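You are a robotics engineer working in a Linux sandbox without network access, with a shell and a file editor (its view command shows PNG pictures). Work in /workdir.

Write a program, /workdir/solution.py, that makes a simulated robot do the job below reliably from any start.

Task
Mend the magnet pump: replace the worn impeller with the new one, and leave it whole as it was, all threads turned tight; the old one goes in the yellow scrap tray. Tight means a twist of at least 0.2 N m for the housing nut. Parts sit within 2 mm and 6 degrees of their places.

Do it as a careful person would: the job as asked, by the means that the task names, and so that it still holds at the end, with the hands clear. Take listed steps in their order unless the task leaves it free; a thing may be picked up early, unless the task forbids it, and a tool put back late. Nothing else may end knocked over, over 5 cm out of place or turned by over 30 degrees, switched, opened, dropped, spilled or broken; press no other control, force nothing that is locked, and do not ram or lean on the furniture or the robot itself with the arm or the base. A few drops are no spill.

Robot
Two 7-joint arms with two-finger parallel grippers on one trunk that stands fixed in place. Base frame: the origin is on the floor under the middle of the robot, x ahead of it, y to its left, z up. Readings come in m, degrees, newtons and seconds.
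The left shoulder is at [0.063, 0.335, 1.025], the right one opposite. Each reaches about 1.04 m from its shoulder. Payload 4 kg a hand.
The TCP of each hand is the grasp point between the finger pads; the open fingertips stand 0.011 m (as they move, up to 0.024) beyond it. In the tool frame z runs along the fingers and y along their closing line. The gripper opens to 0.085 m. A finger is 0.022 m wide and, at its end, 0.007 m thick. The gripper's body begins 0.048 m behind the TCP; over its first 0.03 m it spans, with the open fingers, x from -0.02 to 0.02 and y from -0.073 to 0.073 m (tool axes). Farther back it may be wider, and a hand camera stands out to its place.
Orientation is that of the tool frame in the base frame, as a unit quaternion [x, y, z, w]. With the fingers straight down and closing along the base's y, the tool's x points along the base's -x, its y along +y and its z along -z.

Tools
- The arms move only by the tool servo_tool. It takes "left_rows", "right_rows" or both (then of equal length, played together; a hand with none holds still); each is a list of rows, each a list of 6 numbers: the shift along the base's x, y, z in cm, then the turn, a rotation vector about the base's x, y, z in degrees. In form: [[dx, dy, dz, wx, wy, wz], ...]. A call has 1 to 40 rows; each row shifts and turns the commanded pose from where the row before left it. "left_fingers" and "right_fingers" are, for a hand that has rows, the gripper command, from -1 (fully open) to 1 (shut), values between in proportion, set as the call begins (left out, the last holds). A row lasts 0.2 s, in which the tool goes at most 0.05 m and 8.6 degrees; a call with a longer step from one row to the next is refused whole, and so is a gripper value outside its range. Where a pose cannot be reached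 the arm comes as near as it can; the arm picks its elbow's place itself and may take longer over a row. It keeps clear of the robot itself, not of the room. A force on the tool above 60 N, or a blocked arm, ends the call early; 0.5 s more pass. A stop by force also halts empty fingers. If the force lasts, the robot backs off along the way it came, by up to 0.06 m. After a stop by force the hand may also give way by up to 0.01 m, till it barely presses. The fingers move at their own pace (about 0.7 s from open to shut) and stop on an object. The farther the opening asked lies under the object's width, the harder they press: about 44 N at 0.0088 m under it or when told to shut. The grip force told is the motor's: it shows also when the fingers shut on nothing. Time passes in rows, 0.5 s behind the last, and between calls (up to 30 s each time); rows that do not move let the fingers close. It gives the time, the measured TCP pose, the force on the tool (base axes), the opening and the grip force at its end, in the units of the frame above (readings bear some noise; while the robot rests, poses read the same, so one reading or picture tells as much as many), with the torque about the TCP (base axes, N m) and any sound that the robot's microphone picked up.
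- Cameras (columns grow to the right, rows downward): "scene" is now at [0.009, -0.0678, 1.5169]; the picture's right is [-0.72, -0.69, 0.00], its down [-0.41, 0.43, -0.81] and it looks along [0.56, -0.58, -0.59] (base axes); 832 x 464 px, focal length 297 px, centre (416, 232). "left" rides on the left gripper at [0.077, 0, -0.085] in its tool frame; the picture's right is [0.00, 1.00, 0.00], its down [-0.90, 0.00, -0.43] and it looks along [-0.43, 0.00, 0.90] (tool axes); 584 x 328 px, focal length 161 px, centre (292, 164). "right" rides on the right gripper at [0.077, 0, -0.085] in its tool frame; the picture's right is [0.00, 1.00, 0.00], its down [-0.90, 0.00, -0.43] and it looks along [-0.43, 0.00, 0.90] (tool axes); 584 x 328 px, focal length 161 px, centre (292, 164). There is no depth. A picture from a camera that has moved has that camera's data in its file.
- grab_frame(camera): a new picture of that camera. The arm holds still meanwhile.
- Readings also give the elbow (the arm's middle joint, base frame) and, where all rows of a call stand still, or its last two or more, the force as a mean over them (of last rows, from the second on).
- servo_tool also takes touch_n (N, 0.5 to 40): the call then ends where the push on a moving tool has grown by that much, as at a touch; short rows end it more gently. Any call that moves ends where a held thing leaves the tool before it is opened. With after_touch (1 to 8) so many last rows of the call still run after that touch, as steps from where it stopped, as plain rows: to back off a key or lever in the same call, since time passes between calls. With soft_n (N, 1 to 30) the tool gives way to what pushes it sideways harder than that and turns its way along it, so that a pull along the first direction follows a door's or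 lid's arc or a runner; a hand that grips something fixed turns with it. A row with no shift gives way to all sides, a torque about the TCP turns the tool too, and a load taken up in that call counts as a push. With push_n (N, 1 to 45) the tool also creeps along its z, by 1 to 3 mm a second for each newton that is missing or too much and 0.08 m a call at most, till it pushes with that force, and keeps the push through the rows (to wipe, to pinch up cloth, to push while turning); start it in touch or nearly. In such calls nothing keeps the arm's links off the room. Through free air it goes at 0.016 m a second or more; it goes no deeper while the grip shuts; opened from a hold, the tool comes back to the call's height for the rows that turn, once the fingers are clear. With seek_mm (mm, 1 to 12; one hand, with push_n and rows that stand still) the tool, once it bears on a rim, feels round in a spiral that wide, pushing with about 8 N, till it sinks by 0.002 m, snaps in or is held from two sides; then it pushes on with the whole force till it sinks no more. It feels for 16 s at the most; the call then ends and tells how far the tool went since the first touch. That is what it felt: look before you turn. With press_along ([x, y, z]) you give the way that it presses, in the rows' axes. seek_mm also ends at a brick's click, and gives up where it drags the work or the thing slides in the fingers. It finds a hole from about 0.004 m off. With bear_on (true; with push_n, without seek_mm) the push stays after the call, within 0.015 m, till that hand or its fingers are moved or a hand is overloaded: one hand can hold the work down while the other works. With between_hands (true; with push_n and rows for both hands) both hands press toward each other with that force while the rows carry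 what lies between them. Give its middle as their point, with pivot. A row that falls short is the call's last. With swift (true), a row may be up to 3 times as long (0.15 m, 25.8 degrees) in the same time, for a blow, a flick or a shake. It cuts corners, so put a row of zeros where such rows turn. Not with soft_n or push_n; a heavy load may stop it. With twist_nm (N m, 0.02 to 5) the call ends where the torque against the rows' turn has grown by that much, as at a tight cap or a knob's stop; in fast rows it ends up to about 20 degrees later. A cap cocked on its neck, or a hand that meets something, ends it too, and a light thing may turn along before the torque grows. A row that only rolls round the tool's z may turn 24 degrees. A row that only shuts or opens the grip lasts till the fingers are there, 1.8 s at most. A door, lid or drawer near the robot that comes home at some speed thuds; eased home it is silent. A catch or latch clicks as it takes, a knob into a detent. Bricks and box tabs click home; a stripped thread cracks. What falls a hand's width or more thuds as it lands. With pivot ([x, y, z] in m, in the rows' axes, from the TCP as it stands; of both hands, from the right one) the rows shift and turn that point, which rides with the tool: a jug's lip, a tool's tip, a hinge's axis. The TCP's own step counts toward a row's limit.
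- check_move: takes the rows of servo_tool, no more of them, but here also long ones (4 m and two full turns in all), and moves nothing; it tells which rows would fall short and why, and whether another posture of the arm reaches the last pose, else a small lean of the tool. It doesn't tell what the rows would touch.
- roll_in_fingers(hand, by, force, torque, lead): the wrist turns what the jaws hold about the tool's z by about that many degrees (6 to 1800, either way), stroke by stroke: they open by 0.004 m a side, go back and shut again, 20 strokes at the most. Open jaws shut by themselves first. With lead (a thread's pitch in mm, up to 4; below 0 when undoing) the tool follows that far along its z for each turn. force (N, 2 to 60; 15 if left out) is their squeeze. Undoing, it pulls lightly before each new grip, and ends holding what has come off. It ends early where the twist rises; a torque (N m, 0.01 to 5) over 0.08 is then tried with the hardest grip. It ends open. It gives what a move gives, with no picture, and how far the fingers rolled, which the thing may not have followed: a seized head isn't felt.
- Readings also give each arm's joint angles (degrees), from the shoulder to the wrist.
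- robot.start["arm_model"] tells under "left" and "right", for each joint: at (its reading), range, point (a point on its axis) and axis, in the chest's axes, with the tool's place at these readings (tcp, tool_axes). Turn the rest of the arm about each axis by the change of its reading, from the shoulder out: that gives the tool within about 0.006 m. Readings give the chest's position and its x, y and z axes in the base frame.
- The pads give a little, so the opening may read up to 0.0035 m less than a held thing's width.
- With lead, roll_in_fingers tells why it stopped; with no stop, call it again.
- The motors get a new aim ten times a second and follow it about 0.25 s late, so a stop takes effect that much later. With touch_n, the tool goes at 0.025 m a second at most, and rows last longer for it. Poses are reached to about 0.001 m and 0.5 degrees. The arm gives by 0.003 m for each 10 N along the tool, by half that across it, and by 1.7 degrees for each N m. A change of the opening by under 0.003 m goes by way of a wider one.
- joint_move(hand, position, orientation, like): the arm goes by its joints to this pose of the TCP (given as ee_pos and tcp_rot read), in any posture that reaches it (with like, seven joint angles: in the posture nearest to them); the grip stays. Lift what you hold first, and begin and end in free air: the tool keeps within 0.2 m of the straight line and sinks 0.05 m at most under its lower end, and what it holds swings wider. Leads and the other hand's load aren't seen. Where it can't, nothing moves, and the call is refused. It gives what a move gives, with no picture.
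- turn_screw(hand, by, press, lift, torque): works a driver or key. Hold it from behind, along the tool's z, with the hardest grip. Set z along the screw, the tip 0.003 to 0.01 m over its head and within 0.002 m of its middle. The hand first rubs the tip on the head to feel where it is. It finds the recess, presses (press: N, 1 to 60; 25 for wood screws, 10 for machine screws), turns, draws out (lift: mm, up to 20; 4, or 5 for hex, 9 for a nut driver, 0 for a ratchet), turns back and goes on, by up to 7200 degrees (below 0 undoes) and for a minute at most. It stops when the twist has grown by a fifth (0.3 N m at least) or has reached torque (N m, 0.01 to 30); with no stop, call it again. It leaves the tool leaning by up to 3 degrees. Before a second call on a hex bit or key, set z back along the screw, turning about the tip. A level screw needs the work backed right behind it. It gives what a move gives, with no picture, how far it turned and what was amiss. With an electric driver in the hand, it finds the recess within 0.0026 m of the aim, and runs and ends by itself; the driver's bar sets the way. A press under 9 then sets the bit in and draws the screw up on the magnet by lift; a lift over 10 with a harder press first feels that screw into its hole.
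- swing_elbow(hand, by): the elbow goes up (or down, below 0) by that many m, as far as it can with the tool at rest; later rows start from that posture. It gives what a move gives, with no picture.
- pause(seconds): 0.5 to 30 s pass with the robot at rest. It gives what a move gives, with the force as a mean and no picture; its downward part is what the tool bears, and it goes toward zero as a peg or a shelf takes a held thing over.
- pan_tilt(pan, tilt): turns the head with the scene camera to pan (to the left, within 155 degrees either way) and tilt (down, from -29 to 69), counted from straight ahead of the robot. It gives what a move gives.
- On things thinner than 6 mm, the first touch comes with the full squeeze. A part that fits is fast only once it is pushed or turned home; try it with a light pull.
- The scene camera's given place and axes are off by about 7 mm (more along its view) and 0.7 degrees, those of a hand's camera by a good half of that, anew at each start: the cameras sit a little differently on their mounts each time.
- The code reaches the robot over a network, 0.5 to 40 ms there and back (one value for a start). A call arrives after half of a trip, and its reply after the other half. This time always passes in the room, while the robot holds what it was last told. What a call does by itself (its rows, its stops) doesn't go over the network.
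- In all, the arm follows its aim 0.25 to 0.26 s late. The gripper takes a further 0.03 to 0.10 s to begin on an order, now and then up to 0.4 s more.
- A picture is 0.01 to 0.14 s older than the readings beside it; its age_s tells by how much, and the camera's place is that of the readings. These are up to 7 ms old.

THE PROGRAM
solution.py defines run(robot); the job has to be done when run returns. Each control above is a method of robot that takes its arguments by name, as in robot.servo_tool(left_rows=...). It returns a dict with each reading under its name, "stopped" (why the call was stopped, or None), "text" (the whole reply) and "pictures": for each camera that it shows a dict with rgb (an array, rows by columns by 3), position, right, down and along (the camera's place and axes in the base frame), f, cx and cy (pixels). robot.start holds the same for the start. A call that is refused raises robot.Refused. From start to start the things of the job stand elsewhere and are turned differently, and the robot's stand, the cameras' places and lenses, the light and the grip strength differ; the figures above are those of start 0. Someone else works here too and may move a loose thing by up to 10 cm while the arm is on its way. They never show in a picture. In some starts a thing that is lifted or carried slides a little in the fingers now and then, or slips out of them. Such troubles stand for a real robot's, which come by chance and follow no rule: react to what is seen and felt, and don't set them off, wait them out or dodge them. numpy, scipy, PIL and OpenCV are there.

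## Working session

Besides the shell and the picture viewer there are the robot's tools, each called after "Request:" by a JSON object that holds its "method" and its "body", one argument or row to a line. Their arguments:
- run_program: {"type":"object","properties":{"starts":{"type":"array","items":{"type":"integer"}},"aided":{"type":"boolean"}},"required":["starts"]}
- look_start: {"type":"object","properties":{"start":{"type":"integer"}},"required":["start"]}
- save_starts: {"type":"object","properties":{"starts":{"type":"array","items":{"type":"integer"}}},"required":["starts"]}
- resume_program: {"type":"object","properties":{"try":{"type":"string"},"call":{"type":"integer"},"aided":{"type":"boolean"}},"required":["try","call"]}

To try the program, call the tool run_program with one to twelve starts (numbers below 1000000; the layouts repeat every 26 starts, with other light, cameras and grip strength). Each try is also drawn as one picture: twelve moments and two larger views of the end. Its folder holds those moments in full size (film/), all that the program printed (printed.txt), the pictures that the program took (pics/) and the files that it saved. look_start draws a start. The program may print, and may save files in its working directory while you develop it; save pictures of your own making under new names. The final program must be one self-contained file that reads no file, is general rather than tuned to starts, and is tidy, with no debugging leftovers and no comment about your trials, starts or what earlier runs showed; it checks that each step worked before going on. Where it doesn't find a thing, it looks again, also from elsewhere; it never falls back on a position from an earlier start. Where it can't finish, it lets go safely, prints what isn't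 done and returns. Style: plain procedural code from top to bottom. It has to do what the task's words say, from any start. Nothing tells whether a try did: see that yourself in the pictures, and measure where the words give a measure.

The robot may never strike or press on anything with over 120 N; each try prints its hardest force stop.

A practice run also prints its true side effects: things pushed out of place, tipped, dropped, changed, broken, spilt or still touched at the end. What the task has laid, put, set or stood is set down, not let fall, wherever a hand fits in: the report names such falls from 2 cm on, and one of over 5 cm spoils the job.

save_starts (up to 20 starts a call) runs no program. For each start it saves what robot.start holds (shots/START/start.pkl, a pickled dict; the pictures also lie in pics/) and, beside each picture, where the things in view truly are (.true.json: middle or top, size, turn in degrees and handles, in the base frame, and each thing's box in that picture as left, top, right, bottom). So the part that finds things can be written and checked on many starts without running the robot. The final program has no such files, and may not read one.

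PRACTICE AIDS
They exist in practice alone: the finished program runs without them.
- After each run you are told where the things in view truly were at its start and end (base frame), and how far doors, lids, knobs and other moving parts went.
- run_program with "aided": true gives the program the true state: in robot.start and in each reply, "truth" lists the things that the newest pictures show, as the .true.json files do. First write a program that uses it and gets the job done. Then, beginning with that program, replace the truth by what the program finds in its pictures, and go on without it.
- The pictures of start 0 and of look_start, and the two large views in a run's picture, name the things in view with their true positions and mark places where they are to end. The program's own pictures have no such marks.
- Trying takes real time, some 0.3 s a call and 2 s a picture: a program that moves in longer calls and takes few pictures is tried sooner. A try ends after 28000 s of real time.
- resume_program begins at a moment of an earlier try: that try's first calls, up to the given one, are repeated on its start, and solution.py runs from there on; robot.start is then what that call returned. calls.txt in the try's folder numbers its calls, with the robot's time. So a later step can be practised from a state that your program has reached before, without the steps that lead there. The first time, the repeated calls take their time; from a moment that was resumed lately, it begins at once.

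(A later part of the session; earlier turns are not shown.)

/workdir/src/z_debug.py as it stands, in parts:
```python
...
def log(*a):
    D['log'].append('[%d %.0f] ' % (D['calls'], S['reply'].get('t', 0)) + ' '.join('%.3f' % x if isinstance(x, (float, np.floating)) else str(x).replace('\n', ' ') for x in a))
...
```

```bash
cd /workdir; cat > lg.sh <<'E'
#!/bin/bash
# lg.sh run  [from to] : log without servo traces
awk -v a=${2:-0} -v b=${3:-99999} '{n=substr($1,2)+0} n>=a && n<=b' runs/$1/log.txt | if [ -z "$4" ]; then grep -v '\]     \. '; else cat; fi | sed 's/  */ /g; s/\[ /[/g; s/ \]/]/g' | cut -c1-${W:-230}
E
chmod +x lg.sh; ./lg.sh 017_start10 | grep -v refit | head -70
```

```text
[3 13] MARK survey
[27 47] pump [0.7102 -0.1599 0.7849 0. 0. 0.0274] 0.628 [-2.3143 0.2942 -3.3637 1.5022 -4.783 -5.0336]
[27 47] tray 0.667 [0.74 -0.306 0.7289 0. 0. 168.]
[27 47] SEARCH new impeller [0.7102 -0.1599 0.7849 0. 0. 0.0274]
[27 47] blobs new impeller [(0.676, -0.054, 0.04, 0.79, 1.05), (0.876, -0.362, 0.016, 0.56, 0.72), (0.696, -0.11, 0.128, 0.21, 0.49), (0.836, 0.162, 0.02, 0.51, 0.44)]
[33 59] blobs new impeller [(0.676, -0.054, 0.024, 0.75, 1.05)]
[33 59] found new impeller [0.6818 -0.0558 0.7249 0. 0. -29.1719] ERR [1. 0.1 -0.3] tilt 1/0 turn -29.2/40.0
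[33 59] MARK take_off first nut
[104 238] off first nut 0.006
[106 239] grip [-0.6342 0.0109 -0.9157 -0.0694 1.5296 -0.0005] 0.831
[106 239] held first nut [0. 0. -42.5 0. 0. 0.] ERR [0.1 -0.2 1.] tilt 2/3 turn -70.5/142.0
[108 244] grip [0.2195 -0.2312 -1.427 -0.08 -0.6832 -0.0001] 0.831
[108 244] held first nut [0. 0. -42.5 0. 0. 0.] ERR [0. 0.3 0.7] tilt 0/1 turn -174.4/44.0
[111 250] set down first nut [-0.7 0.1 0.8953 -0.1144 -0.0057 0.349] [0.6113 -0.278 0.7258 -0.1144 -0.0057 -174.2695]
[113 253] MARK take_off second nut
[187 412] off second nut 0.006
[189 412] grip [-0.2881 -0.4312 1.4191 -1.0282 0.6048 -0.0033] 0.937
[189 412] held second nut [0. 0. -42.5 0. 0. 0.] ERR [-0.5 0.6 -0.6] tilt 0/1 turn -65.3/143.0
[191 416] grip [0.0221 -0.5337 0.4939 -0.8814 -0.0254 -0.0002] 0.810
[191 416] held second nut [0. 0. -42.5 0. 0. 0.] ERR [0.4 0.6 -0.8] tilt 0/0 turn -152.3/56.0
[194 422] set down second nut [1.1 -1. -0.0047 0.3611 -0.031 -0.1734] [0.5971 -0.0547 0.7249 0.3611 -0.031 -152.9283]
[196 425] MARK take_off third nut
[253 567] off third nut 0.006
[255 567] grip [-0.4997 -0.302 -1.6168 -0.6077 1.1553 -0.0021] 0.810
[255 567] held third nut [0. 0. -42.5 0. 0. 0.] ERR [0.2 0.3 1.1] tilt 1/1 turn -72.9/145.0
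[257 572] grip [0.5332 -0.2863 -2.1905 -0.1904 -1.3864 0.0003] 0.833
[257 572] held third nut [-0.0233 -0.2099 -44.6973 0. 0. 0.] ERR [-0.3 0.1 -1.] tilt 0/1 turn 177.8/36.0
[260 578] set down third nut [-0.069 -0.9912 -0.9021 0.4582 -0.0087 -0.0559] [0.5999 -0.3506 0.724 0.4582 -0.0087 177.823]
[262 580] MARK take_off housing
[262 580] grasp housing [0.7102 -0.1599 0.8379 0. 0. -179.9726] -14.631
[264 583] again housing [0.1153 0.1986 0. 0. 0. 0.5167] 0.639
[267 586] again housing [-0.0635 -0.0636 0. 0. 0. -1.2622] 0.272
[267 586] MISHAP the housing is not where it was
[271 590] SEARCH housing [0.7103 -0.1597 0.7849 0. 0. 0.544]
[277 602] blobs housing [(0.696, -0.198, 0.036, 0.9, 1.18), (0.744, -0.142, 0.04, 0.89, 1.18), (0.676, -0.13, 0.032, 0.81, 1.09), (0.94, -0.426, 0.024, 0.32, 0.3)]
[283 612] blobs housing [(0.732, -0.202, 0.052, 0.55, 0.84), (0.736, -0.17, 0.072, 0.54, 0.82), (0.672, -0.186, 0.048, 0.5, 0.79)]
[289 624] blobs housing [(0.748, -0.186, 0.036, 0.7, 0.99), (0.728, -0.118, 0.044, 0.68, 0.97), (0.736, -0.146, 0.076, 0.66, 0.96), (0.704, -0.166, 0.032, 0.54, 0.82)]
[292 632] MISHAP the arm did not get where it was sent
[296 635] SEARCH housing [0.7103 -0.1597 0.7849 0. 0. 0.544]
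[302 647] blobs housing [(0.716, -0.166, 0.108, 0.83, 1.13), (0.728, -0.194, 0.064, 0.76, 1.04), (0.716, -0.114, 0.036, 0.75, 1.03), (0.68, -0.198, 0.04, 0.74, 1.02)]
[308 657] blobs housing [(0.716, -0.17, 0.108, 0.85, 1.14), (0.676, -0.194, 0.04, 0.76, 1.04), (0.72, -0.118, 0.048, 0.75, 1.03)]
[314 668] blobs housing [(0.68, -0.194, 0.052, 0.57, 0.85), (0.72, -0.198, 0.08, 0.54, 0.83), (0.724, -0.146, 0.092, 0.47, 0.75)]
[317 676] MISHAP the arm met something on its way
[321 680] SEARCH housing [0.7103 -0.1597 0.7849 0. 0. 0.544]
[327 692] blobs housing [(0.688, -0.194, 0.036, 0.87, 1.15), (0.744, -0.138, 0.044, 0.86, 1.15), (0.676, -0.13, 0.032, 0.8, 1.08), (0.94, -0.426, 0.024, 0.33, 0.32)]
[333 702] blobs housing [(0.732, -0.202, 0.048, 0.65, 0.93)]
[339 714] blobs housing [(0.748, -0.186, 0.044, 0.72, 1.0), (0.736, -0.15, 0.08, 0.68, 0.97)]
[345 727] blobs housing [(0.724, -0.134, 0.076, 0.39, 0.67), (0.72, -0.15, 0.028, 0.38, 0.66)]
[357 746] tray 0.680 [0.74 -0.306 0.7289 0. 0. 168.]
[357 746] blobs housing [(0.684, -0.186, 0.068, 0.86, 1.14), (0.616, -0.158, 0.068, 0.62, 0.88)]
[363 760] blobs housing [(0.68, -0.182, 0.1, 0.54, 0.84), (0.672, -0.138, 0.056, 0.41, 0.69), (0.636, -0.186, 0.032, 0.22, 0.5)]
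[369 772] blobs housing [(0.664, -0.162, 0.1, 0.59, 0.87)]
[381 792] tray 0.665 [0.74 -0.306 0.7289 0. 0. 168.]
[381 792] blobs housing [(0.684, -0.178, 0.076, 0.91, 1.19), (0.616, -0.162, 0.072, 0.46, 0.73), (0.832, 0.158, 0.028, 0.1, 0.04)]
[387 806] blobs housing [(0.684, -0.182, 0.084, 0.86, 1.16)]
[393 818] blobs housing [(0.664, -0.166, 0.1, 0.54, 0.82)]
[399 833] blobs housing []
[411 852] tray 0.655 [0.74 -0.306 0.7289 0. 0. 168.]
[411 852] blobs housing [(0.684, -0.174, 0.048, 0.82, 1.11), (0.684, -0.178, 0.108, 0.78, 1.07), (0.616, -0.174, 0.064, 0.56, 0.82)]
[417 866] blobs housing [(0.676, -0.174, 0.096, 0.55, 0.85), (0.66, -0.138, 0.06, 0.43, 0.71)]
[423 878] blobs housing [(0.68, -0.174, 0.092, 0.9, 1.2)]
[429 890] blobs housing [(0.664, -0.166, 0.1, 0.5, 0.78)]
[429 890] FAIL RuntimeError('the housing was not found')
```

View /workdir/runs/017_start10/film.png

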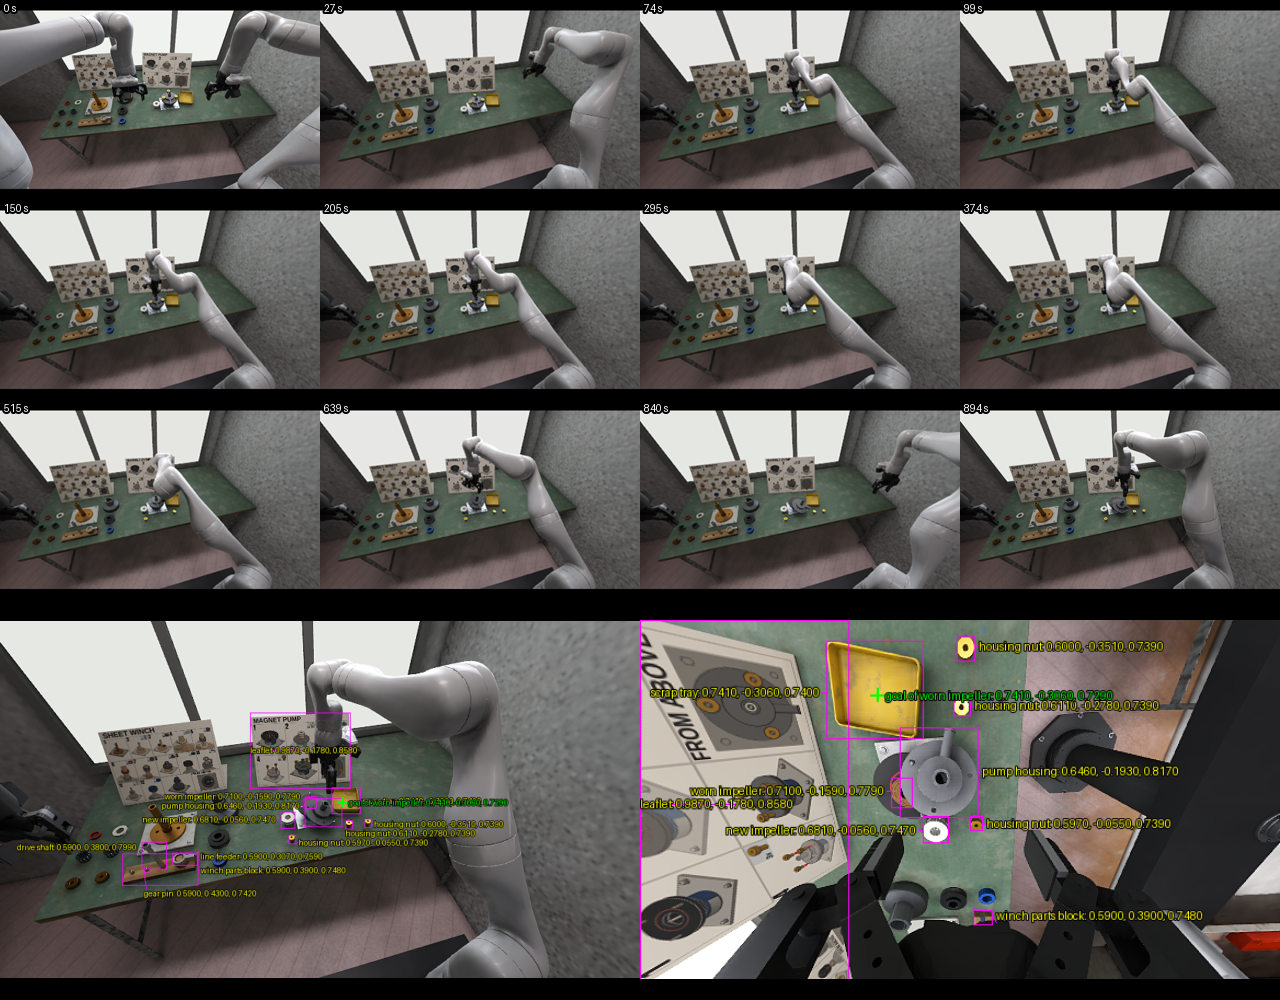

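```bash
cd /workdir; for s in 3 8 10 12 18 1; do echo == $s; ./lg.sh 017_start$s | grep -B1 -E "again|over seat" | grep -v '^--' | awk '/refit/{r=$(NF-2)" "$(NF-1); next} {print $0, "| q,col", r}' | cut -c1-130; done
```

```text
== 3
[272 592] again housing [0.0264 -0.1263 0. 0. 0. -0.0461] 0.808 | q,col 0.808 0.922
[275 596] again housing [0.1126 -0.086 0. 0. 0. 0.1039] 0.679 | q,col 0.746 0.783
[291 619] again worn impeller [0.1469 -0.2292 0. 0. 0. 0.] 0.895 | q,col 0.895 0.986
[294 623] again worn impeller [0.16 0.116 0. 0. 0. 0.] 0.855 | q,col 0.855 0.947
[310 640] again worn impeller [0.1323 0.5432 0. 0. 0. -0.] 0.769 | q,col 0.769 1.000
[312 643] again new impeller [-0.1416 0.0518 0. 0. 0. 0.] 0.851 | q,col 0.851 1.000
[315 646] again new impeller [-0.0309 0.0854 0. 0. 0. 0.] 0.792 | q,col 0.792 1.000
[329 664] over seat new impeller [-0.3582 -0.0464 -0.4928 -0.0949 0.736 0.] 0.845 | q,col 0.845 1.000
[331 667] again housing [-0.3577 0.2951 0. 0. 0. -0.4116] 0.893 | q,col 0.896 0.847
[334 670] again housing [-0.2284 -0.0757 0. 0. 0. -0.0269] 0.670 | q,col 0.892 0.628
[354 692] over seat housing [-0.3106 0.5158 -0.2249 -0.0845 0.1129 -0.8045] 0.849 | q,col 0.820 0.932
[356 696] again first nut [0.8733 0.1186 0. 0. 0. 0.] 0.855 | q,col 0.855 1.000
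[359 699] again first nut [0.0904 0.0454 0. 0. 0. 0.] 0.836 | q,col 0.836 1.000
[439 879] over seat first nut [0.1856 0.1896 0.9103 0.8052 -0.0755 0.] 0.849 | q,col 0.767 1.000
[441 882] again second nut [0.95 0.3666 0. 0. 0. 0.] 0.884 | q,col 0.884 1.000
[444 885] again second nut [0.0925 0.2771 0. 0. 0. 0.] 0.905 | q,col 0.905 1.000
[496 1012] over seat second nut [0.1362 0.4867 0.596 1.2998 -0.0345 0.] 0.712 | q,col 0.649 1.000
[498 1015] again third nut [1.3255 0.6661 0. 0. 0. 0.] 0.841 | q,col 0.841 1.000
[501 1018] again third nut [-0.4984 -0.1561 0. 0. 0. 0.] 0.822 | q,col 0.822 1.000
[552 1143] over seat third nut [0.264 -0.0323 0.096 -0.0348 -0.4792 -0.] 0.822 | q,col 0.630 1.000
[745 1392] again worn impeller [-0.2293 0.337 0. 0. 0. -0.] 0.907 | q,col 0.907 0.997
== 8
[260 572] again housing [-0.0944 0.043 0. 0. 0. 0.1434] 0.783 | q,col 0.783 0.948
[263 575] again housing [0.5557 -0.2217 0. 0. 0. -0.3382] 0.647 | q,col 0.753 0.744
[283 603] again worn impeller [-0.1374 -0.2432 0. 0. 0. 0.] 0.867 | q,col 0.867 0.971
[286 606] again worn impeller [0.0773 0.1433 0. 0. 0. 0.] 0.694 | q,col 0.694 0.964
[304 624] again worn impeller [0.6809 0.0877 0. 0. 0. 0.] 0.841 | q,col 0.841 1.000
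[306 626] again new impeller [0.7002 -0.2218 0. 0. 0. 0.] 0.869 | q,col 0.869 0.991
[309 629] again new impeller [-0.3639 0.2042 0. 0. 0. 0.] 0.775 | q,col 0.775 0.985
[330 653] over seat new impeller [-0.876 -0.1128 0.5855 -0.878 1.1826 0.] 0.848 | q,col 0.840 1.000
[332 656] again housing [0.2989 -1.3636 0. 0. 0. 19.8489] -0.363 | q,col 0.177 0.310
[350 689] again housing [0.2593 -0.1493 0. 0. 0. -0.1087] 0.855 | q,col 0.855 0.930
[353 692] again housing [-0.109 0.1224 0. 0. 0. -0.2881] 0.779 | q,col 0.887 0.742
[371 711] over seat housing [-0.2121 -0.5996 -0.1557 -0.1073 0.1454 0.1865] 0.828 | q,col 0.816 0.937
[373 714] again first nut [0.3812 -0.0587 0. 0. 0. -0.] 0.871 | q,col 0.871 1.000
[376 718] again first nut [-0.4161 0.1116 0. 0. 0. -0.] 0.865 | q,col 0.865 0.993
[434 861] over seat first nut [0.1442 0.072 -0.2344 0.4612 -0.0136 0.] 0.797 | q,col 0.500 0.913
[436 864] again second nut [-0.5925 0.135 0. 0. 0. 0.] 0.870 | q,col 0.870 1.000
[439 866] again second nut [-0.0304 -0.0631 0. 0. 0. 0.] 0.878 | q,col 0.878 0.986
[493 993] over seat second nut [0.2183 0.0351 0.2324 0.2823 -0.1846 -0.] 0.767 | q,col 0.493 0.907
[495 996] again third nut [0.3502 0.5059 0. 0. 0. -0.] 0.941 | q,col 0.941 1.000
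[498 999] again third nut [-0.0891 -0.287 0. 0. 0. -0.] 0.851 | q,col 0.851 0.999
[556 1123] over seat third nut [0.7283 -0.0777 0.2411 0.0837 -1.7753 0.] 0.784 | q,col 0.554 0.902
[789 1417] again worn impeller [0.2196 0.2903 0. 0. 0. 0.] 0.973 | q,col 0.973 0.987
== 10
[264 583] again housing [0.1153 0.1986 0. 0. 0. 0.5167] 0.639 | q,col 0.751 0.738
[267 586] again housing [-0.0635 -0.0636 0. 0. 0. -1.2622] 0.272 | q,col 0.701 0.421
== 12
[261 562] again housing [-0.0178 0.2186 0. 0. 0. 0.422] 0.852 | q,col 0.852 0.952
[264 565] again housing [-0.2054 -0.0428 0. 0. 0. -0.4656] 0.704 | q,col 0.780 0.774
[321 663] again housing [-0.3581 2.3131 0.7969 3.3495 -0.0903 -0.0262] 0.787 | q,col 0.787 0.915
[324 667] again housing [-0.0648 -0.2914 -0.4555 0.1118 0.3803 -0.0361] 0.717 | q,col 0.740 0.827
[341 693] again worn impeller [0.1717 0.1508 0. 0. 0. 0.] 0.757 | q,col 0.757 0.967
[344 696] again worn impeller [-0.0332 -0.2431 0. 0. 0. 0.] 0.721 | q,col 0.721 0.926
[360 714] again worn impeller [0.2434 -0.1864 0. 0. 0. 0.] 0.670 | q,col 0.670 0.994
[362 716] again new impeller [0.2408 0.0718 0. 0. 0. -0.] 0.868 | q,col 0.868 1.000
[365 719] again new impeller [0.0128 -0.0795 0. 0. 0. -0.] 0.786 | q,col 0.786 0.973
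[378 737] over seat new impeller [-0.6394 -1.0048 0.3095 -1.3313 1.2548 0.] 0.771 | q,col 0.736 1.000
[380 742] again housing [-0.3752 -0.7425 0. 0. 0. -0.1384] 0.819 | q,col 0.819 0.888
[383 745] again housing [-0.1551 0.0608 0. 0. 0. 0.7881] 0.631 | q,col 0.784 0.697
[480 834] again housing [-0.5341 0.0937 0. 0. 0. 0.086] 0.837 | q,col 0.837 0.852
[483 837] again housing [0.0411 -0.2038 0. 0. 0. 0.2931] 0.583 | q,col 0.850 0.583
[580 926] again housing [-0.6233 0.5097 0. 0. 0. 0.1475] 0.833 | q,col 0.833 0.860
[583 929] again housing [-0.0322 0.1439 0. 0. 0. 0.3438] 0.553 | q,col 0.784 0.619
[677 1018] again housing [-0.9157 0.0441 0. 0. 0. -0.1627] 0.850 | q,col 0.850 0.867
[680 1021] again housing [-0.1118 0.231 0. 0. 0. 0.3198] 0.548 | q,col 0.779 0.619
[775 1111] again housing [-0.7251 0.1106 0. 0. 0. 0.0582] 0.827 | q,col 0.827 0.862
[778 1114] again housing [0.0602 0.0977 0. 0. 0. 0.1306] 0.524 | q,col 0.791 0.583
[805 1158] again housing [-0.025 -0.1266 0. 0. 0. -0.0418] 0.903 | q,col 0.903 0.883
[808 1161] again housing [0.1634 0.2007 0. 0. 0. -0.0986] 0.613 | q,col 0.832 0.631
[821 1177] over seat housing [-0.0307 -0.6068 -0.7057 0.0956 0.2006 0.3773] 0.831 | q,col 0.823 0.940
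[823 1180] again first nut [-0.0172 -0.004 0. 0. 0. 0.] 0.944 | q,col 0.944 1.000
[826 1183] again first nut [-0.1352 -0.3319 0. 0. 0. 0.] 0.795 | q,col 0.795 1.000
[878 1316] over seat first nut [0.3331 0.0151 -0.0214 0.1426 -0.0493 0.] 0.808 | q,col 0.712 0.994
[880 1319] again second nut [-0.3337 -0.1761 0. 0. 0. 0.] 0.884 | q,col 0.884 1.000
[883 1322] again second nut [0.3393 0.1623 0. 0. 0. 0.] 0.932 | q,col 0.932 1.000
[935 1443] over seat second nut [0.1467 -0.0144 -0.2597 -0.0201 -0.2682 -0.] 0.797 | q,col 0.568 1.000
[937 1446] again third nut [-3.6204 0.7523 0. 0. 0. 0.] -0.793 | q,col 0.057 0.000
[955 1481] again third nut [0.5765 0.655 0.2241 0.5666 -1.9875 1.1615] 0.842 | q,col 0.842 1.000
[958 1484] again third nut [-0.4937 -0.1922 0.0135 0.6496 0.892 -0.1951] 0.769 | q,col 0.769 1.000
[973 1504] again third nut [-3.2916 -0.8515 0. 0. 0. 0.] 0.676 | q,col 0.676 0.997
[976 1507] again third nut [-0.3613 -0.6443 0. 0. 0. 0.] 0.836 | q,col 0.836 1.000
[1033 1630] over seat third nut [0.3397 -0.0112 -0.0008 0.0664 -0.2484 -0.] 0.838 | q,col 0.554 0.837
[1181 1817] again worn impeller [-0.0996 0.186 0. 0. 0. 0.] 0.773 | q,col 0.773 0.960
== 18
[267 583] again housing [0.06 -0.0387 0. 0. 0. -0.2354] 0.796 | q,col 0.796 0.966
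[270 586] again housing [-0.3592 0.0111 0. 0. 0. 0.1863] 0.763 | q,col 0.823 0.789
[287 612] again worn impeller [0.0587 -0.1312 0. 0. 0. 0.] 0.827 | q,col 0.827 0.940
[290 615] again worn impeller [-0.1026 0.0918 0. 0. 0. 0.] 0.718 | q,col 0.718 0.926
[305 632] again worn impeller [0.6862 -0.4563 0. 0. 0. 0.] 0.736 | q,col 0.736 0.996
[307 635] again new impeller [0.2216 0.0026 0. 0. 0. 0.] 0.764 | q,col 0.764 1.000
[310 637] again new impeller [-0.1232 -0.0674 0. 0. 0. 0.] 0.793 | q,col 0.793 1.000
[325 656] over seat new impeller [-0.6615 -0.5961 -0.697 -0.8487 1.5612 0.] 0.865 | q,col 0.846 1.000
[327 660] again housing [0.1891 0.0076 0. 0. 0. -0.0648] 0.948 | q,col 0.948 0.870
[330 663] again housing [-0.7975 0.3983 0. 0. 0. 0.238] 0.630 | q,col 0.859 0.620
[361 694] over seat housing [0.2654 0.9709 -0.7711 0.2393 0.2385 -0.1432] 0.835 | q,col 0.802 0.956
[363 697] again first nut [-0.5247 -0.0914 0. 0. 0. 0.] 0.833 | q,col 0.833 1.000
[366 700] again first nut [0.489 -0.2296 0. 0. 0. 0.] 0.819 | q,col 0.819 1.000
[419 843] over seat first nut [0.1396 -0.0672 0.5954 -0.1485 -0.2403 -0.] 0.770 | q,col 0.554 0.949
[421 848] again second nut [-0.3623 -0.6851 0. 0. 0. 0.] 0.841 | q,col 0.841 0.998
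[424 851] again second nut [-0.6345 -0.474 0. 0. 0. 0.] 0.822 | q,col 0.822 1.000
[478 976] over seat second nut [0.1341 -0.2135 -1.2182 0.281 -0.176 0.] 0.822 | q,col 0.527 0.806
[480 980] again third nut [-0.3937 -0.1847 0. 0. 0. 0.] 0.899 | q,col 0.899 1.000
[483 983] again third nut [0.1004 0.5449 0. 0. 0. 0.] 0.904 | q,col 0.904 1.000
[536 1107] over seat third nut [0.3827 -0.0732 -0.6628 0.213 -0.2063 -0.] 0.770 | q,col 0.541 0.834
[760 1391] again worn impeller [-0.2764 -0.1819 0. 0. 0. 0.] 0.856 | q,col 0.960 0.746
== 1
[279 593] again housing [-0.0904 -0.0589 0. 0. 0. -0.3487] 0.777 | q,col 0.777 0.987
[282 596] again housing [0.2582 -0.1352 0. 0. 0. 0.521] 0.756 | q,col 0.766 0.840
[298 620] again worn impeller [0.3807 -0.1968 0. 0. 0. 0.] 0.701 | q,col 0.821 0.731
[301 623] again worn impeller [-0.1295 0.9152 0. 0. 0. 0.] 0.520 | q,col 0.739 0.631
[315 639] again worn impeller [0.2006 -0.1649 0. 0. 0. 0.] 0.858 | q,col 0.858 0.895
[317 641] again new impeller [0.574 -0.4101 0. 0. 0. 0.] 0.648 | q,col 0.648 1.000
[320 644] again new impeller [-0.38 0.0881 0. 0. 0. 0.] 0.613 | q,col 0.613 1.000
[346 673] over seat new impeller [-0.1571 -0.5862 -0.5308 -0.8767 1.204 0.] 0.692 | q,col 0.667 1.000
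[348 677] again housing [1.6661 -0.7503 0. 0. 0. 15.5131] -0.289 | q,col 0.236 0.324
[366 710] again housing [0.1284 0.1556 0. 0. 0. -0.1029] 0.887 | q,col 0.887 0.933
[369 713] again housing [-0.223 -0.2757 0. 0. 0. 0.3301] 0.765 | q,col 0.858 0.757
[387 733] over seat housing [-1.3644 -0.305 -0.7032 0.0293 0.2386 0.2294] 0.720 | q,col 0.715 0.963
[389 736] again first nut [0.4442 -0.3344 0. 0. 0. 0.] 0.855 | q,col 0.855 1.000
[392 739] again first nut [0.1544 0.3188 0. 0. 0. 0.] 0.838 | q,col 0.838 1.000
[442 875] over seat first nut [-0.0026 0.1411 -0.8065 0.2463 -0.0389 0.] 0.863 | q,col 0.579 0.920
[444 879] again second nut [0.2168 -0.0205 0. 0. 0. 0.] 0.841 | q,col 0.841 1.000
[447 882] again second nut [-0.0664 0.3578 0. 0. 0. 0.] 0.808 | q,col 0.808 0.995
[472 919] again second nut [0.2791 0.2682 0. 0. 0. 0.] 0.855 | q,col 0.855 1.000
[475 922] again second nut [-0.2756 -0.0785 0. 0. 0. 0.] 0.892 | q,col 0.892 1.000
[533 1049] over seat second nut [-0.0907 0.1387 -0.2082 0.217 0.0108 -0.] 0.662 | q,col 0.527 0.867
[535 1053] again third nut [1.0631 -0.0497 0. 0. 0. 0.] 0.838 | q,col 0.838 1.000
[538 1056] again third nut [-0.4764 -0.2547 0. 0. 0. 0.] 0.918 | q,col 0.918 0.999
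[601 1186] over seat third nut [0.3193 0.1049 -0.9189 -0.0766 -0.8262 0.] 0.797 | q,col 0.473 0.835
```

```bash
cd /workdir; W=200 ./lg.sh 017_start8 264 353 | grep -v -E "grip|again"; echo; W=200 ./lg.sh 017_start1 282 480 | grep -E "set down|found|MISH|blobs|housing"| grep -v -E "again|refit|grip"
```

```text
[270 581] held housing [-1.5283 -0.7432 -51.5927 -0.528 0.2305 178.7566] ERR [-0.6 0.1 -0.7] tilt 0/0 turn -0.9/0.0
[272 583] held housing [-1.4775 -0.485 -51.2022 -0.3428 -0.0572 179.6756] ERR [0.6 0.1 -0.6] tilt 0/0 turn 0.0/0.0
[274 586] held housing [-1.3146 -0.6677 -51.2982 -0.6712 -0.3079 179.407] ERR [-0.2 0.1 -0.1] tilt 1/0 turn 35.8/36.0
[277 592] set down housing [0.4357 0.8032 0.0393 0.137 0.2131 0.165] [0.6082 0.0789 0.7247 0.1351 0.2142 36.2408]
[279 595] MARK scrap worn impeller
[281 599] tray 0.870 [0.748 -0.35 0.7287 0. 0. 90.]
[281 599] grasp worn impeller [0.7098 -0.1598 0.8097 0. 0. -165.3208] -0.000
[283 603] refit worn impeller [0.7097 -0.16 0.7567 0. 0. 0.005] 0.867 0.971 -0.034
[286 606] refit worn impeller [0.7097 -0.1599 0.7567 0. 0. 0.005] 0.694 0.964 -0.034
[293 612] held worn impeller [0.2298 -0. -52.6346 -0.0991 0.1282 165.4138] ERR [-0.3 -0.1 -0.3] tilt 0/0 turn 0.0/0.0
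[295 613] held worn impeller [0.2298 -0. -52.6346 -0.0991 0.1282 165.4138] ERR [-0.3 0.1 0.2] tilt 0/0 turn 0.0/0.0
[297 616] held worn impeller [0.2298 -0. -52.6346 -0.0991 0.1282 165.4138] ERR [0.2 0.4 -0.2] tilt 0/0 turn -16.2/-16.0
[298 616] tray 0.791 [0.756 -0.35 0.7287 0. 0. 90.]
[301 622] set down worn impeller [-0.7501 -0.5809 0.2001 0.4439 0.2079 0.0609] [0.7471 -0.3502 0.7289 0.444 0.208 -16.191]
[304 624] refit worn impeller [0.7479 -0.3504 0.7287 0. 0. -16.191] 0.841 1.000 -0.006
[304 624] MARK put_in new impeller
[304 624] grasp new impeller [0.6077 -0.3997 0.7777 0. 0. 172.752] 0.000
[306 626] refit new impeller [0.6084 -0.3999 0.7247 0. 0. -6.9294] 0.869 0.991 -0.002
[309 629] refit new impeller [0.608 -0.3997 0.7247 0. 0. -6.9294] 0.775 0.985 -0.002
[316 634] held new impeller [0.727 0. -53.4297 0.0284 -0.4575 -179.8197] ERR [0.4 -0.4 -0.3] tilt 0/0 turn -6.9/166.0
[318 636] held new impeller [0.727 0. -53.4297 0.0284 -0.4575 -179.8197] ERR [0.1 0.1 -0.8] tilt 0/0 turn -6.9/166.0
[320 640] held new impeller [0.727 0. -53.4297 0.0284 -0.4575 -179.8197] ERR [-0.3 0.2 -0.3] tilt 0/0 turn 59.7/233.0
[326 647] probe new impeller [0. 0.] [-0.4128 0.448 -9.5 0.0176 -0.0768 59.7644]
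[327 651] home new impeller [-0.2128 0.448 0.1 0.0176 -0.0768 59.7644]
[330 653] refit new impeller [0.7089 -0.1599 0.7573 -0.878 1.1826 0.005] 0.848 1.000 -0.034
[330 653] refit new impeller [0.7092 -0.1599 0.7574 -1.0252 0.8308 0.005] 0.838 1.000 -0.034
[330 653] refit new impeller [0.7093 -0.1597 0.7573 -0.7027 0.7457 0.005] 0.840 1.000 -0.034
[330 653] over seat new impeller [-0.876 -0.1128 0.5855 -0.878 1.1826 0.] 0.848
[330 653] MARK put_in housing
[330 653] grasp housing [0.6084 0.0788 0.7777 0. 0. -143.7592] -0.463
[332 656] refit housing [0.6087 0.0775 0.7247 0. 0. 56.0897] 0.177 0.310 -0.002
[332 656] MISHAP the housing is not where it was
[336 660] SEARCH housing [0.6084 0.0788 0.7247 0. 0. 36.2408]
[342 672] blobs housing [(0.64, 0.05, 0.032, 0.9, 1.18), (0.656, 0.094, 0.028, 0.88, 1.16), (0.756, -0.158, 0.02, 0.24, 0.42), (0.792, 0.158, 0.016, 0.36, 0.42)]
[348 682] blobs housing [(0.64, 0.046, 0.028, 0.79, 1.09), (0.668, 0.042, 0.024, 0.79, 1.08), (0.68, 0.078, 0.024, 0.78, 1.07)]
[348 682] refit housing [0.6615 0.067 0.7247 0.0716 0.0951 35.7927] 0.880 0.907 -0.002
[348 682] refit housing [0.6508 0.0635 0.7606 102.6762 88.0532 141.6671] 0.211 0.812 0.032
[348 682] refit housing [0.6606 0.064 0.7563 -55.9796 117.1666 67.0574] 0.250 0.839 0.017
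[348 682] refit housing [0.6533 0.0535 0.7645 -118.2445 62.7416 127.005] 0.235 0.756 0.006
[348 682] refit housing [0.6644 0.0642 0.7661 -118.6878 -80.7241 143.2053] 0.346 0.766 0.009
[348 682] refit housing [0.6573 0.0693 0.7601 130.8426 -49.5549 -178.1307] 0.319 0.825 0.013
[348 682] refit housing [0.662 0.0692 0.7627 53.6482 -120.2435 -128.0376] 0.322 0.795 0.009
[348 682] refit housing [0.6608 0.0669 0.7447 14.096 -20.7837 35.8925] 0.255 0.762 0.004
[348 682] found housing [0.6615 0.0669 0.7247 0. 0. 35.7927] ERR [0. 0.3 -0.3] tilt 0/0 turn 35.8/36.0
[348 682] MARK put_in housing
[348 682] grasp housing [0.6612 0.0667 0.7777 1.7546 -2.4334 -144.2073] 2.374
[350 689] refit housing [0.6618 0.0668 0.7247 0. 0. 35.684] 0.855 0.930 -0.002
[353 692] refit housing [0.6617 0.0669 0.7247 0. 0. 35.3959] 0.887 0.742 -0.002

[285 599] held housing [-0.6793 -0.2578 -53.2706 -0.0264 -0.4383 179.7241] ERR [0.1 0. 0.1] tilt 0/0 turn -0.6/0.0
[287 600] held housing [-1.0461 -0.3136 -52.9499 -0.1312 -0.4054 -179.8533] ERR [0.9 -0.2 0.2] tilt 0/0 turn -0.1/0.0
[289 604] held housing [-1.0389 -0.1613 -53.2314 -0.0028 -0.3009 -179.3821] ERR [1.3 0. -0.4] tilt 0/0 turn -17.7/-18.0
[292 611] set down housing [-2.2995 0.231 0.0808 0.0424 -0.0546 -0.2049] [0.6538 -0.5297 0.7252 0.0434 -0.055 -18.1371]
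[312 637] set down worn impeller [0.7779 -0.495 0.1996 -0.2257 0.1346 -0.2632] [0.7407 -0.3507 0.7293 -0.2256 0.1351 -16.7243]
[346 673] MARK put_in housing
[346 673] grasp housing [0.6537 -0.5298 0.7781 0. 0. 161.8629] 0.460
[348 677] MISHAP the housing is not where it was
[352 680] SEARCH housing [0.6537 -0.5298 0.7251 0. 0. -18.1371]
[358 692] blobs housing [(0.732, -0.558, 0.028, 0.86, 1.12), (0.72, -0.61, 0.024, 0.7, 0.96), (0.748, -0.126, 0.02, 0.23, 0.28), (0.656, -0.11, 0.02, 0.21, 0.24)]
[364 703] blobs housing [(0.748, -0.59, 0.024, 0.81, 1.1)]
[364 703] found housing [0.725 -0.583 0.7251 0. 0. -14.7212] ERR [0.2 0.1 -0.1] tilt 0/0 turn -14.7/-15.0
[364 703] MARK put_in housing
[364 703] grasp housing [0.725 -0.583 0.7781 0. 0. 165.2788] 6.107
[376 718] held housing [-0.0055 -0.5817 -52.8668 0.0211 -0.5768 -179.9469] ERR [0.6 0. 0.5] tilt 1/0 turn -14.7/-15.0
[378 720] held housing [-0.3711 -0.2272 -52.956 0.1195 -0.1493 -179.8049] ERR [0.9 0.1 -0.2] tilt 0/0 turn -14.5/-15.0
[380 724] held housing [-1.1498 -0.2675 -52.6493 -0.2618 0.8597 -175.3278] ERR [1.7 -0.1 1.1] tilt 1/2 turn 4.3/4.0
[383 729] probe housing [0. 0.] [-0.2996 -0.2032 -8.5561 0.0052 0.1622 0.1587]
[384 731] home housing [0.2004 -0.5032 0.7439 0.0052 0.1622 0.1587]
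[387 733] over seat housing [-1.3644 -0.305 -0.7032 0.0293 0.2386 0.2294] 0.720
[455 890] MISHAP the second nut slipped out of the fingers
[464 903] blobs second nut [(0.64, 0.054, 0.024, 0.95, 1.22), (0.796, -0.302, 0.008, 0.27, 0.36), (0.572, 0.278, 0.02, 0.18, 0.35), (0.724, -0.182, 0.108, 0.22, 0.32)]
[470 913] blobs second nut [(0.64, 0.054, 0.02, 0.88, 1.18)]
[470 913] found second nut [0.6406 0.0554 0.7251 0. 0. 0.0068] ERR [0.6 0.5 0.4] tilt 1/0 turn 0.0/45.0
```

```bash
cd /workdir; W=190 ./lg.sh 017_start12 264 480 | grep -v -E "again|\] grip"
```

```text
[264 565] refit housing [0.7099 -0.2598 0.7854 0. 0. -0.0694] 0.780 0.774 -0.062
[271 570] held housing [0.3973 0.3576 -53.3129 0.2589 -0.7057 -179.3816] ERR [0.3 -0.3 0.3] tilt 0/0 turn 1.1/0.0
[273 572] held housing [-0.1024 0.2254 -53.0269 0.1943 -0.5447 179.4321] ERR [0.2 -0.1 0.2] tilt 0/0 turn -0.1/0.0
[274 574] MISHAP the housing slipped out of the fingers
[277 577] SEARCH housing [0.6165 -0.0449 0.8169 -0.1674 0.3418 25.9203]
[283 589] blobs housing [(0.704, -0.242, 0.048, 0.99, 1.2), (0.708, -0.174, 0.02, 0.38, 0.62), (0.82, 0.054, 0.02, 0.23, 0.34), (0.788, 0.134, 0.02, 0.24, 0.31)]
[289 600] blobs housing [(0.696, -0.21, 0.076, 0.73, 1.02), (0.752, -0.254, 0.032, 0.33, 0.62)]
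[289 600] refit housing [0.6905 -0.205 0.7727 -53.2885 -21.3321 -105.2667] 0.505 0.831 0.002
[289 600] refit housing [0.6935 -0.2267 0.782 -103.2858 2.2959 -155.4004] 0.219 0.664 0.002
[289 600] refit housing [0.6866 -0.1976 0.7784 114.8605 35.9186 24.0775] 0.527 0.640 0.001
[289 600] refit housing [0.6896 -0.2223 0.7828 -83.7596 36.3924 -99.0431] 0.262 0.654 0.016
[289 600] refit housing [0.704 -0.2205 0.7619 -15.3971 -4.6011 -80.0021] 0.349 0.655 -0.022
[289 600] refit housing [0.7117 -0.201 0.7751 39.9889 -61.0546 150.3069] 0.362 0.629 0.007
[289 600] refit housing [0.6623 -0.1962 0.7858 -29.6677 99.7872 -127.7045] 0.370 0.685 0.006
[289 600] refit housing [0.6998 -0.2279 0.774 -71.9536 3.4535 -73.4062] 0.328 0.627 0.017
[295 611] blobs housing [(0.696, -0.214, 0.076, 0.84, 1.13), (0.704, -0.178, 0.02, 0.61, 0.91)]
[295 611] refit housing [0.6946 -0.231 0.7796 -101.0355 0.0783 -46.3862] 0.270 0.753 0.005
[295 611] refit housing [0.6875 -0.1945 0.7847 116.642 28.3724 -125.3915] 0.452 0.758 -0.006
[295 611] refit housing [0.6994 -0.2236 0.7676 -13.4967 -8.4558 26.3695] 0.279 0.765 -0.028
[295 611] refit housing [0.695 -0.2142 0.7728 15.0284 -0.6389 -79.9493] 0.284 0.723 -0.034
[295 611] refit housing [0.6943 -0.243 0.7911 -87.3675 26.0931 -132.8729] 0.259 0.691 0.003
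[295 611] refit housing [0.701 -0.2281 0.7581 -40.9361 -21.2073 -89.2811] 0.294 0.782 0.010
[295 611] refit housing [0.714 -0.1928 0.7812 74.7569 -73.048 14.4583] 0.279 0.781 0.013
[295 611] refit housing [0.7062 -0.2112 0.7924 33.38 -65.6305 -102.7459] 0.345 0.715 -0.011
[301 625] blobs housing []
[313 643] tray 0.819 [0.748 -0.45 0.7294 0. 0. 90.]
[313 643] blobs housing [(0.688, -0.21, 0.088, 0.74, 0.97), (0.68, -0.27, 0.024, 0.3, 0.51)]
[319 657] blobs housing [(0.696, -0.214, 0.08, 0.85, 1.15), (0.708, -0.182, 0.028, 0.69, 0.98)]
[319 657] refit housing [0.6948 -0.2315 0.7788 -101.7585 -11.0248 65.9067] 0.324 0.788 0.005
[319 657] refit housing [0.6856 -0.1934 0.7831 117.9067 44.2171 152.7714] 0.628 0.775 0.002
[319 657] refit housing [0.7136 -0.1967 0.7899 76.4759 -68.6195 98.7246] 0.326 0.750 -0.007
[319 657] refit housing [0.7057 -0.2234 0.7811 -82.7517 -32.7421 -6.0172] 0.370 0.830 0.003
[319 657] refit housing [0.7056 -0.218 0.7575 -14.1968 0.7983 -90.376] 0.375 0.758 -0.019
[319 657] refit housing [0.7027 -0.2338 0.7827 -83.5387 35.6024 -80.2201] 0.338 0.767 0.007
[319 657] refit housing [0.6892 -0.204 0.7743 -53.8086 -18.346 -104.9748] 0.563 0.867 -0.000
[319 657] refit housing [0.7093 -0.2067 0.7882 37.8273 -65.0774 -153.3348] 0.380 0.749 -0.006
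[319 657] found housing [0.6892 -0.204 0.7743 -53.8086 -18.346 -104.9748] ERR [11.6 5.1 -4.9] tilt 57/53 turn -105.0/-4.0
[319 657] MARK take_off housing
[319 657] grasp housing [0.6748 -0.162 0.8033 -53.8086 -18.346 165.0252] -30.259
[321 663] refit housing [0.6888 -0.2017 0.7751 -50.4591 -18.4362 -105.001] 0.787 0.915 -0.003
[324 667] refit housing [0.6887 -0.202 0.7747 -50.3473 -18.0559 -105.0371] 0.740 0.827 -0.002
[328 670] held housing [0.5183 -0.4922 -53.3913 -0.3579 -0.0343 89.9247] ERR [10.7 6.6 -2.8] tilt 53/53 turn -105.2/-4.0
[330 672] held housing [0.4109 -0.3979 -53.2641 -0.5055 -0.2675 89.9228] ERR [11.5 6.5 -2.4] tilt 53/53 turn -105.2/-4.0
[332 675] held housing [1.0883 -0.7605 -53.083 -0.7079 -0.9678 90.0692] ERR [2. 13.3 1.2] tilt 1/0 turn -60.4/50.0
[335 682] set down housing [-0.2182 -0.0027 0.2344 0.0393 0.2167 -0.3758] [0.6076 -0.022 0.7256 0.0471 0.2157 -60.9685]
[337 684] MARK scrap worn impeller
[339 688] tray 0.909 [0.748 -0.45 0.7294 0. 0. 90.]
[339 688] grasp worn impeller [0.7101 -0.26 0.8104 0. 0. -128.8556] 45.000
[341 693] refit worn impeller [0.7103 -0.2599 0.7574 0. 0. -0.0258] 0.757 0.967 -0.034
[344 696] refit worn impeller [0.7103 -0.2601 0.7574 0. 0. -0.0258] 0.721 0.926 -0.034
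[349 700] held worn impeller [0.0982 0. -52.8357 0.2126 -0.3542 129.3037] ERR [0.6 -0.1 0.4] tilt 0/0 turn -0.0/0.0
[351 702] held worn impeller [4.1539 0.3587 -55.8004 0.2362 -4.8112 129.3078] ERR [-1.3 -1.3 -2.8] tilt 4/0 turn 0.1/0.0
[353 706] held worn impeller [0.7365 0.1978 -53.1805 0.4383 -1.0519 129.2903] ERR [0.2 -0.4 0.2] tilt 4/4 turn -75.6/-75.0
[354 706] tray 0.780 [0.752 -0.45 0.7294 0. 0. 90.]
[357 712] set down worn impeller [-0.3944 -1.0114 -0.0515 -0.0658 0.1066 -0.0642] [0.7475 -0.4511 0.7293 -0.0645 0.1066 -75.6685]
[360 714] refit worn impeller [0.7478 -0.4512 0.7294 0. 0. -75.6685] 0.670 0.994 -0.006
[360 714] MARK put_in new impeller
[360 714] grasp new impeller [0.6135 -0.5275 0.7784 0. 0. 160.3619] 0.000
[362 716] refit new impeller [0.6137 -0.5274 0.7254 0. 0. -13.8879] 0.868 1.000 -0.002
[365 719] refit new impeller [0.6138 -0.5275 0.7254 0. 0. -13.8879] 0.786 0.973 -0.002
[368 722] held new impeller [0.4269 0. -53.8303 0.2645 -0.1871 -174.436] ERR [-0.1 0.1 0.4] tilt 0/0 turn -13.9/-20.0
[370 723] held new impeller [0.4269 0. -53.8303 0.2645 -0.1871 -174.436] ERR [0.4 -0.4 0.7] tilt 0/0 turn -13.9/-20.0
[372 727] held new impeller [0.4269 0. -53.8303 0.2645 -0.1871 -174.436] ERR [0.2 0.1 0.9] tilt 0/0 turn 56.4/51.0
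[374 731] probe new impeller [0. 0.] [-0.1364 0.3568 -8.997 0.3046 -0.048 56.9252]
[375 735] home new impeller [0.0103 0.2597 0.4024 0.2012 -0.0977 56.9251]
[378 737] refit new impeller [0.7095 -0.261 0.7577 -1.3313 1.2548 -0.0258] 0.771 1.000 -0.034
[378 737] refit new impeller [0.7096 -0.261 0.7577 -1.3452 1.2127 -0.0258] 0.762 1.000 -0.034
[378 737] refit new impeller [0.7096 -0.2606 0.7579 -0.7632 1.207 -0.0258] 0.736 1.000 -0.034
[378 737] over seat new impeller [-0.6394 -1.0048 0.3095 -1.3313 1.2548 0.] 0.771
[378 737] MARK put_in housing
[378 737] grasp housing [0.6078 -0.022 0.7784 0. 0. 119.0315] -90.318
[380 742] refit housing [0.6074 -0.0227 0.7254 0. 0. -61.1069] 0.819 0.888 -0.002
[383 745] refit housing [0.6072 -0.0227 0.7254 0. 0. -60.3189] 0.784 0.697 -0.002
[389 750] held housing [-0.4208 -0.1258 -53.7607 -0.0775 0.0705 -179.7112] ERR [0.9 12.4 0.4] tilt 0/0 turn -61.0/49.0
[391 751] held housing [-0.0712 -0.1307 -53.5205 -0.1316 -0.2271 179.8129] ERR [1.7 13.2 0.4] tilt 0/0 turn -61.5/49.0
[393 754] held housing [-0.6726 -0.2286 -53.2851 -0.0178 0.0995 179.9857] ERR [-10.6 7.8 -0.] tilt 1/0 turn 0.6/111.0
[399 760] probe housing [0. 0.] [0.8493 0.7225 0.1494 -0.2123 -0.2135 -0.3321]
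[401 761] held housing [-0.6427 -0.0553 -53.1966 0.0051 -0.043 179.9522] ERR [-9.5 7.5 0.6] tilt 0/0 turn -0.4/110.0
[406 766] probe housing [1.2 0.] [-0.0801 -0.0178 0.7405 0.3386 -0.0725 -0.3657]
[408 767] held housing [-0.6643 -0.304 -53.1373 -0.0887 -0.0675 179.9143] ERR [-10.1 8. 0.4] tilt 0/1 turn -0.4/110.0
[414 773] probe housing [-1.2 0.] [-0.467 0.2043 0.294 -0.1408 0.0674 0.1691]
[416 774] held housing [-0.6627 -0.2851 -53.1316 -0.0185 -0.1202 179.8476] ERR [-10. 7.2 0.3] tilt 0/0 turn 0.1/110.0
[419 777] probe housing [0. 0.] [-0.3685 -0.0133 0.2012 -0.2112 0.1198 0.1023]
[421 778] held housing [-0.6704 -0.295 -53.2155 -0.0179 -0.2207 179.6845] ERR [-10.4 7.7 0.9] tilt 0/0 turn -0.1/110.0
[424 781] probe housing [0. 1.2] [0.9645 -0.3834 0.3277 0.1328 -0.3519 -0.0603]
[426 782] held housing [-0.7289 -0.0271 -53.0554 0.1126 -0.2431 179.8711] ERR [-9.7 7.2 0.2] tilt 0/1 turn 0.1/110.0
[432 788] probe housing [0. -1.2] [-0.2059 0.0237 0.1747 -0.3406 0.3586 -0.3327]
[434 789] held housing [-0.5945 -0.1244 -53.1158 0.0097 -0.4573 179.7023] ERR [-9.4 7.7 1.2] tilt 1/0 turn -0.6/110.0
[436 792] probe housing [2.4 0.] [0.701 -0.4561 0.4478 -0.24 -0.2315 0.3]
[438 792] held housing [-0.4554 -0.0318 -52.9861 0.0633 -0.6424 179.5369] ERR [-10.5 7.7 0.3] tilt 0/0 turn 0.1/110.0
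[442 797] probe housing [-2.4 0.] [0.161 -0.0717 0.6298 -0.1815 -0.0466 0.2491]
[444 797] held housing [0.0618 -0.1682 -52.9062 -0.0346 -1.0378 179.4521] ERR [-10.2 7.8 1.3] tilt 0/0 turn 0.0/110.0
[447 801] probe housing [0. 0.] [0.0707 0.4743 0.6385 -0.1995 -0.2237 0.1637]
[449 802] held housing [-0.205 -0.0868 -52.9015 -0.0148 -0.8524 179.4796] ERR [-9.6 7.4 1.3] tilt 0/1 turn 0.1/110.0
[452 805] probe housing [1.4 1.4] [0.0965 -0.2892 0.6586 -0.1059 0.1643 0.1921]
[454 806] held housing [-0.0035 -0.1872 -52.9323 -0.0814 -1.058 179.3031] ERR [-9.7 7.4 1.] tilt 0/0 turn -0.1/110.0
[456 808] probe housing [-1.4 1.4] [-0.0791 0.2716 0.4861 -0.2675 -0.2036 0.0141]
[458 809] held housing [0.2052 -0.1578 -52.7212 -0.028 -1.2416 179.5529] ERR [-10.1 8. 1.] tilt 0/0 turn 0.1/110.0
[460 812] probe housing [-1.4 -1.4] [0.3342 -0.2481 0.5907 -0.2073 -0.0197 0.1493]
[462 813] held housing [0.454 0.0032 -52.8642 -0.059 -1.3233 179.152] ERR [-9.7 7.4 0.7] tilt 0/0 turn -0.5/110.0
[468 818] probe housing [1.4 -1.4] [0.0915 0.2354 0.8047 0.1616 0.1792 0.0963]
[468 818] MISHAP the housing does not go on
[471 820] MARK put_in housing
[473 824] held housing [2.9005 -0.3097 -58.0987 -0.0636 -3.1245 175.7342] ERR [-5.3 11.5 0.6] tilt 2/2 turn -29.2/81.0
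[476 830] set down housing [-0.1518 1.0097 0.2628 -0.1982 -0.0131 -0.1507] [0.6079 -0.5812 0.7256 -0.1907 -0.0167 -29.1165]
[478 832] grasp housing [0.6079 -0.581 0.7784 0. 0. 150.8835] -4.498
[480 834] refit housing [0.6073 -0.5809 0.7254 0. 0. -29.0304] 0.837 0.852 -0.002
```

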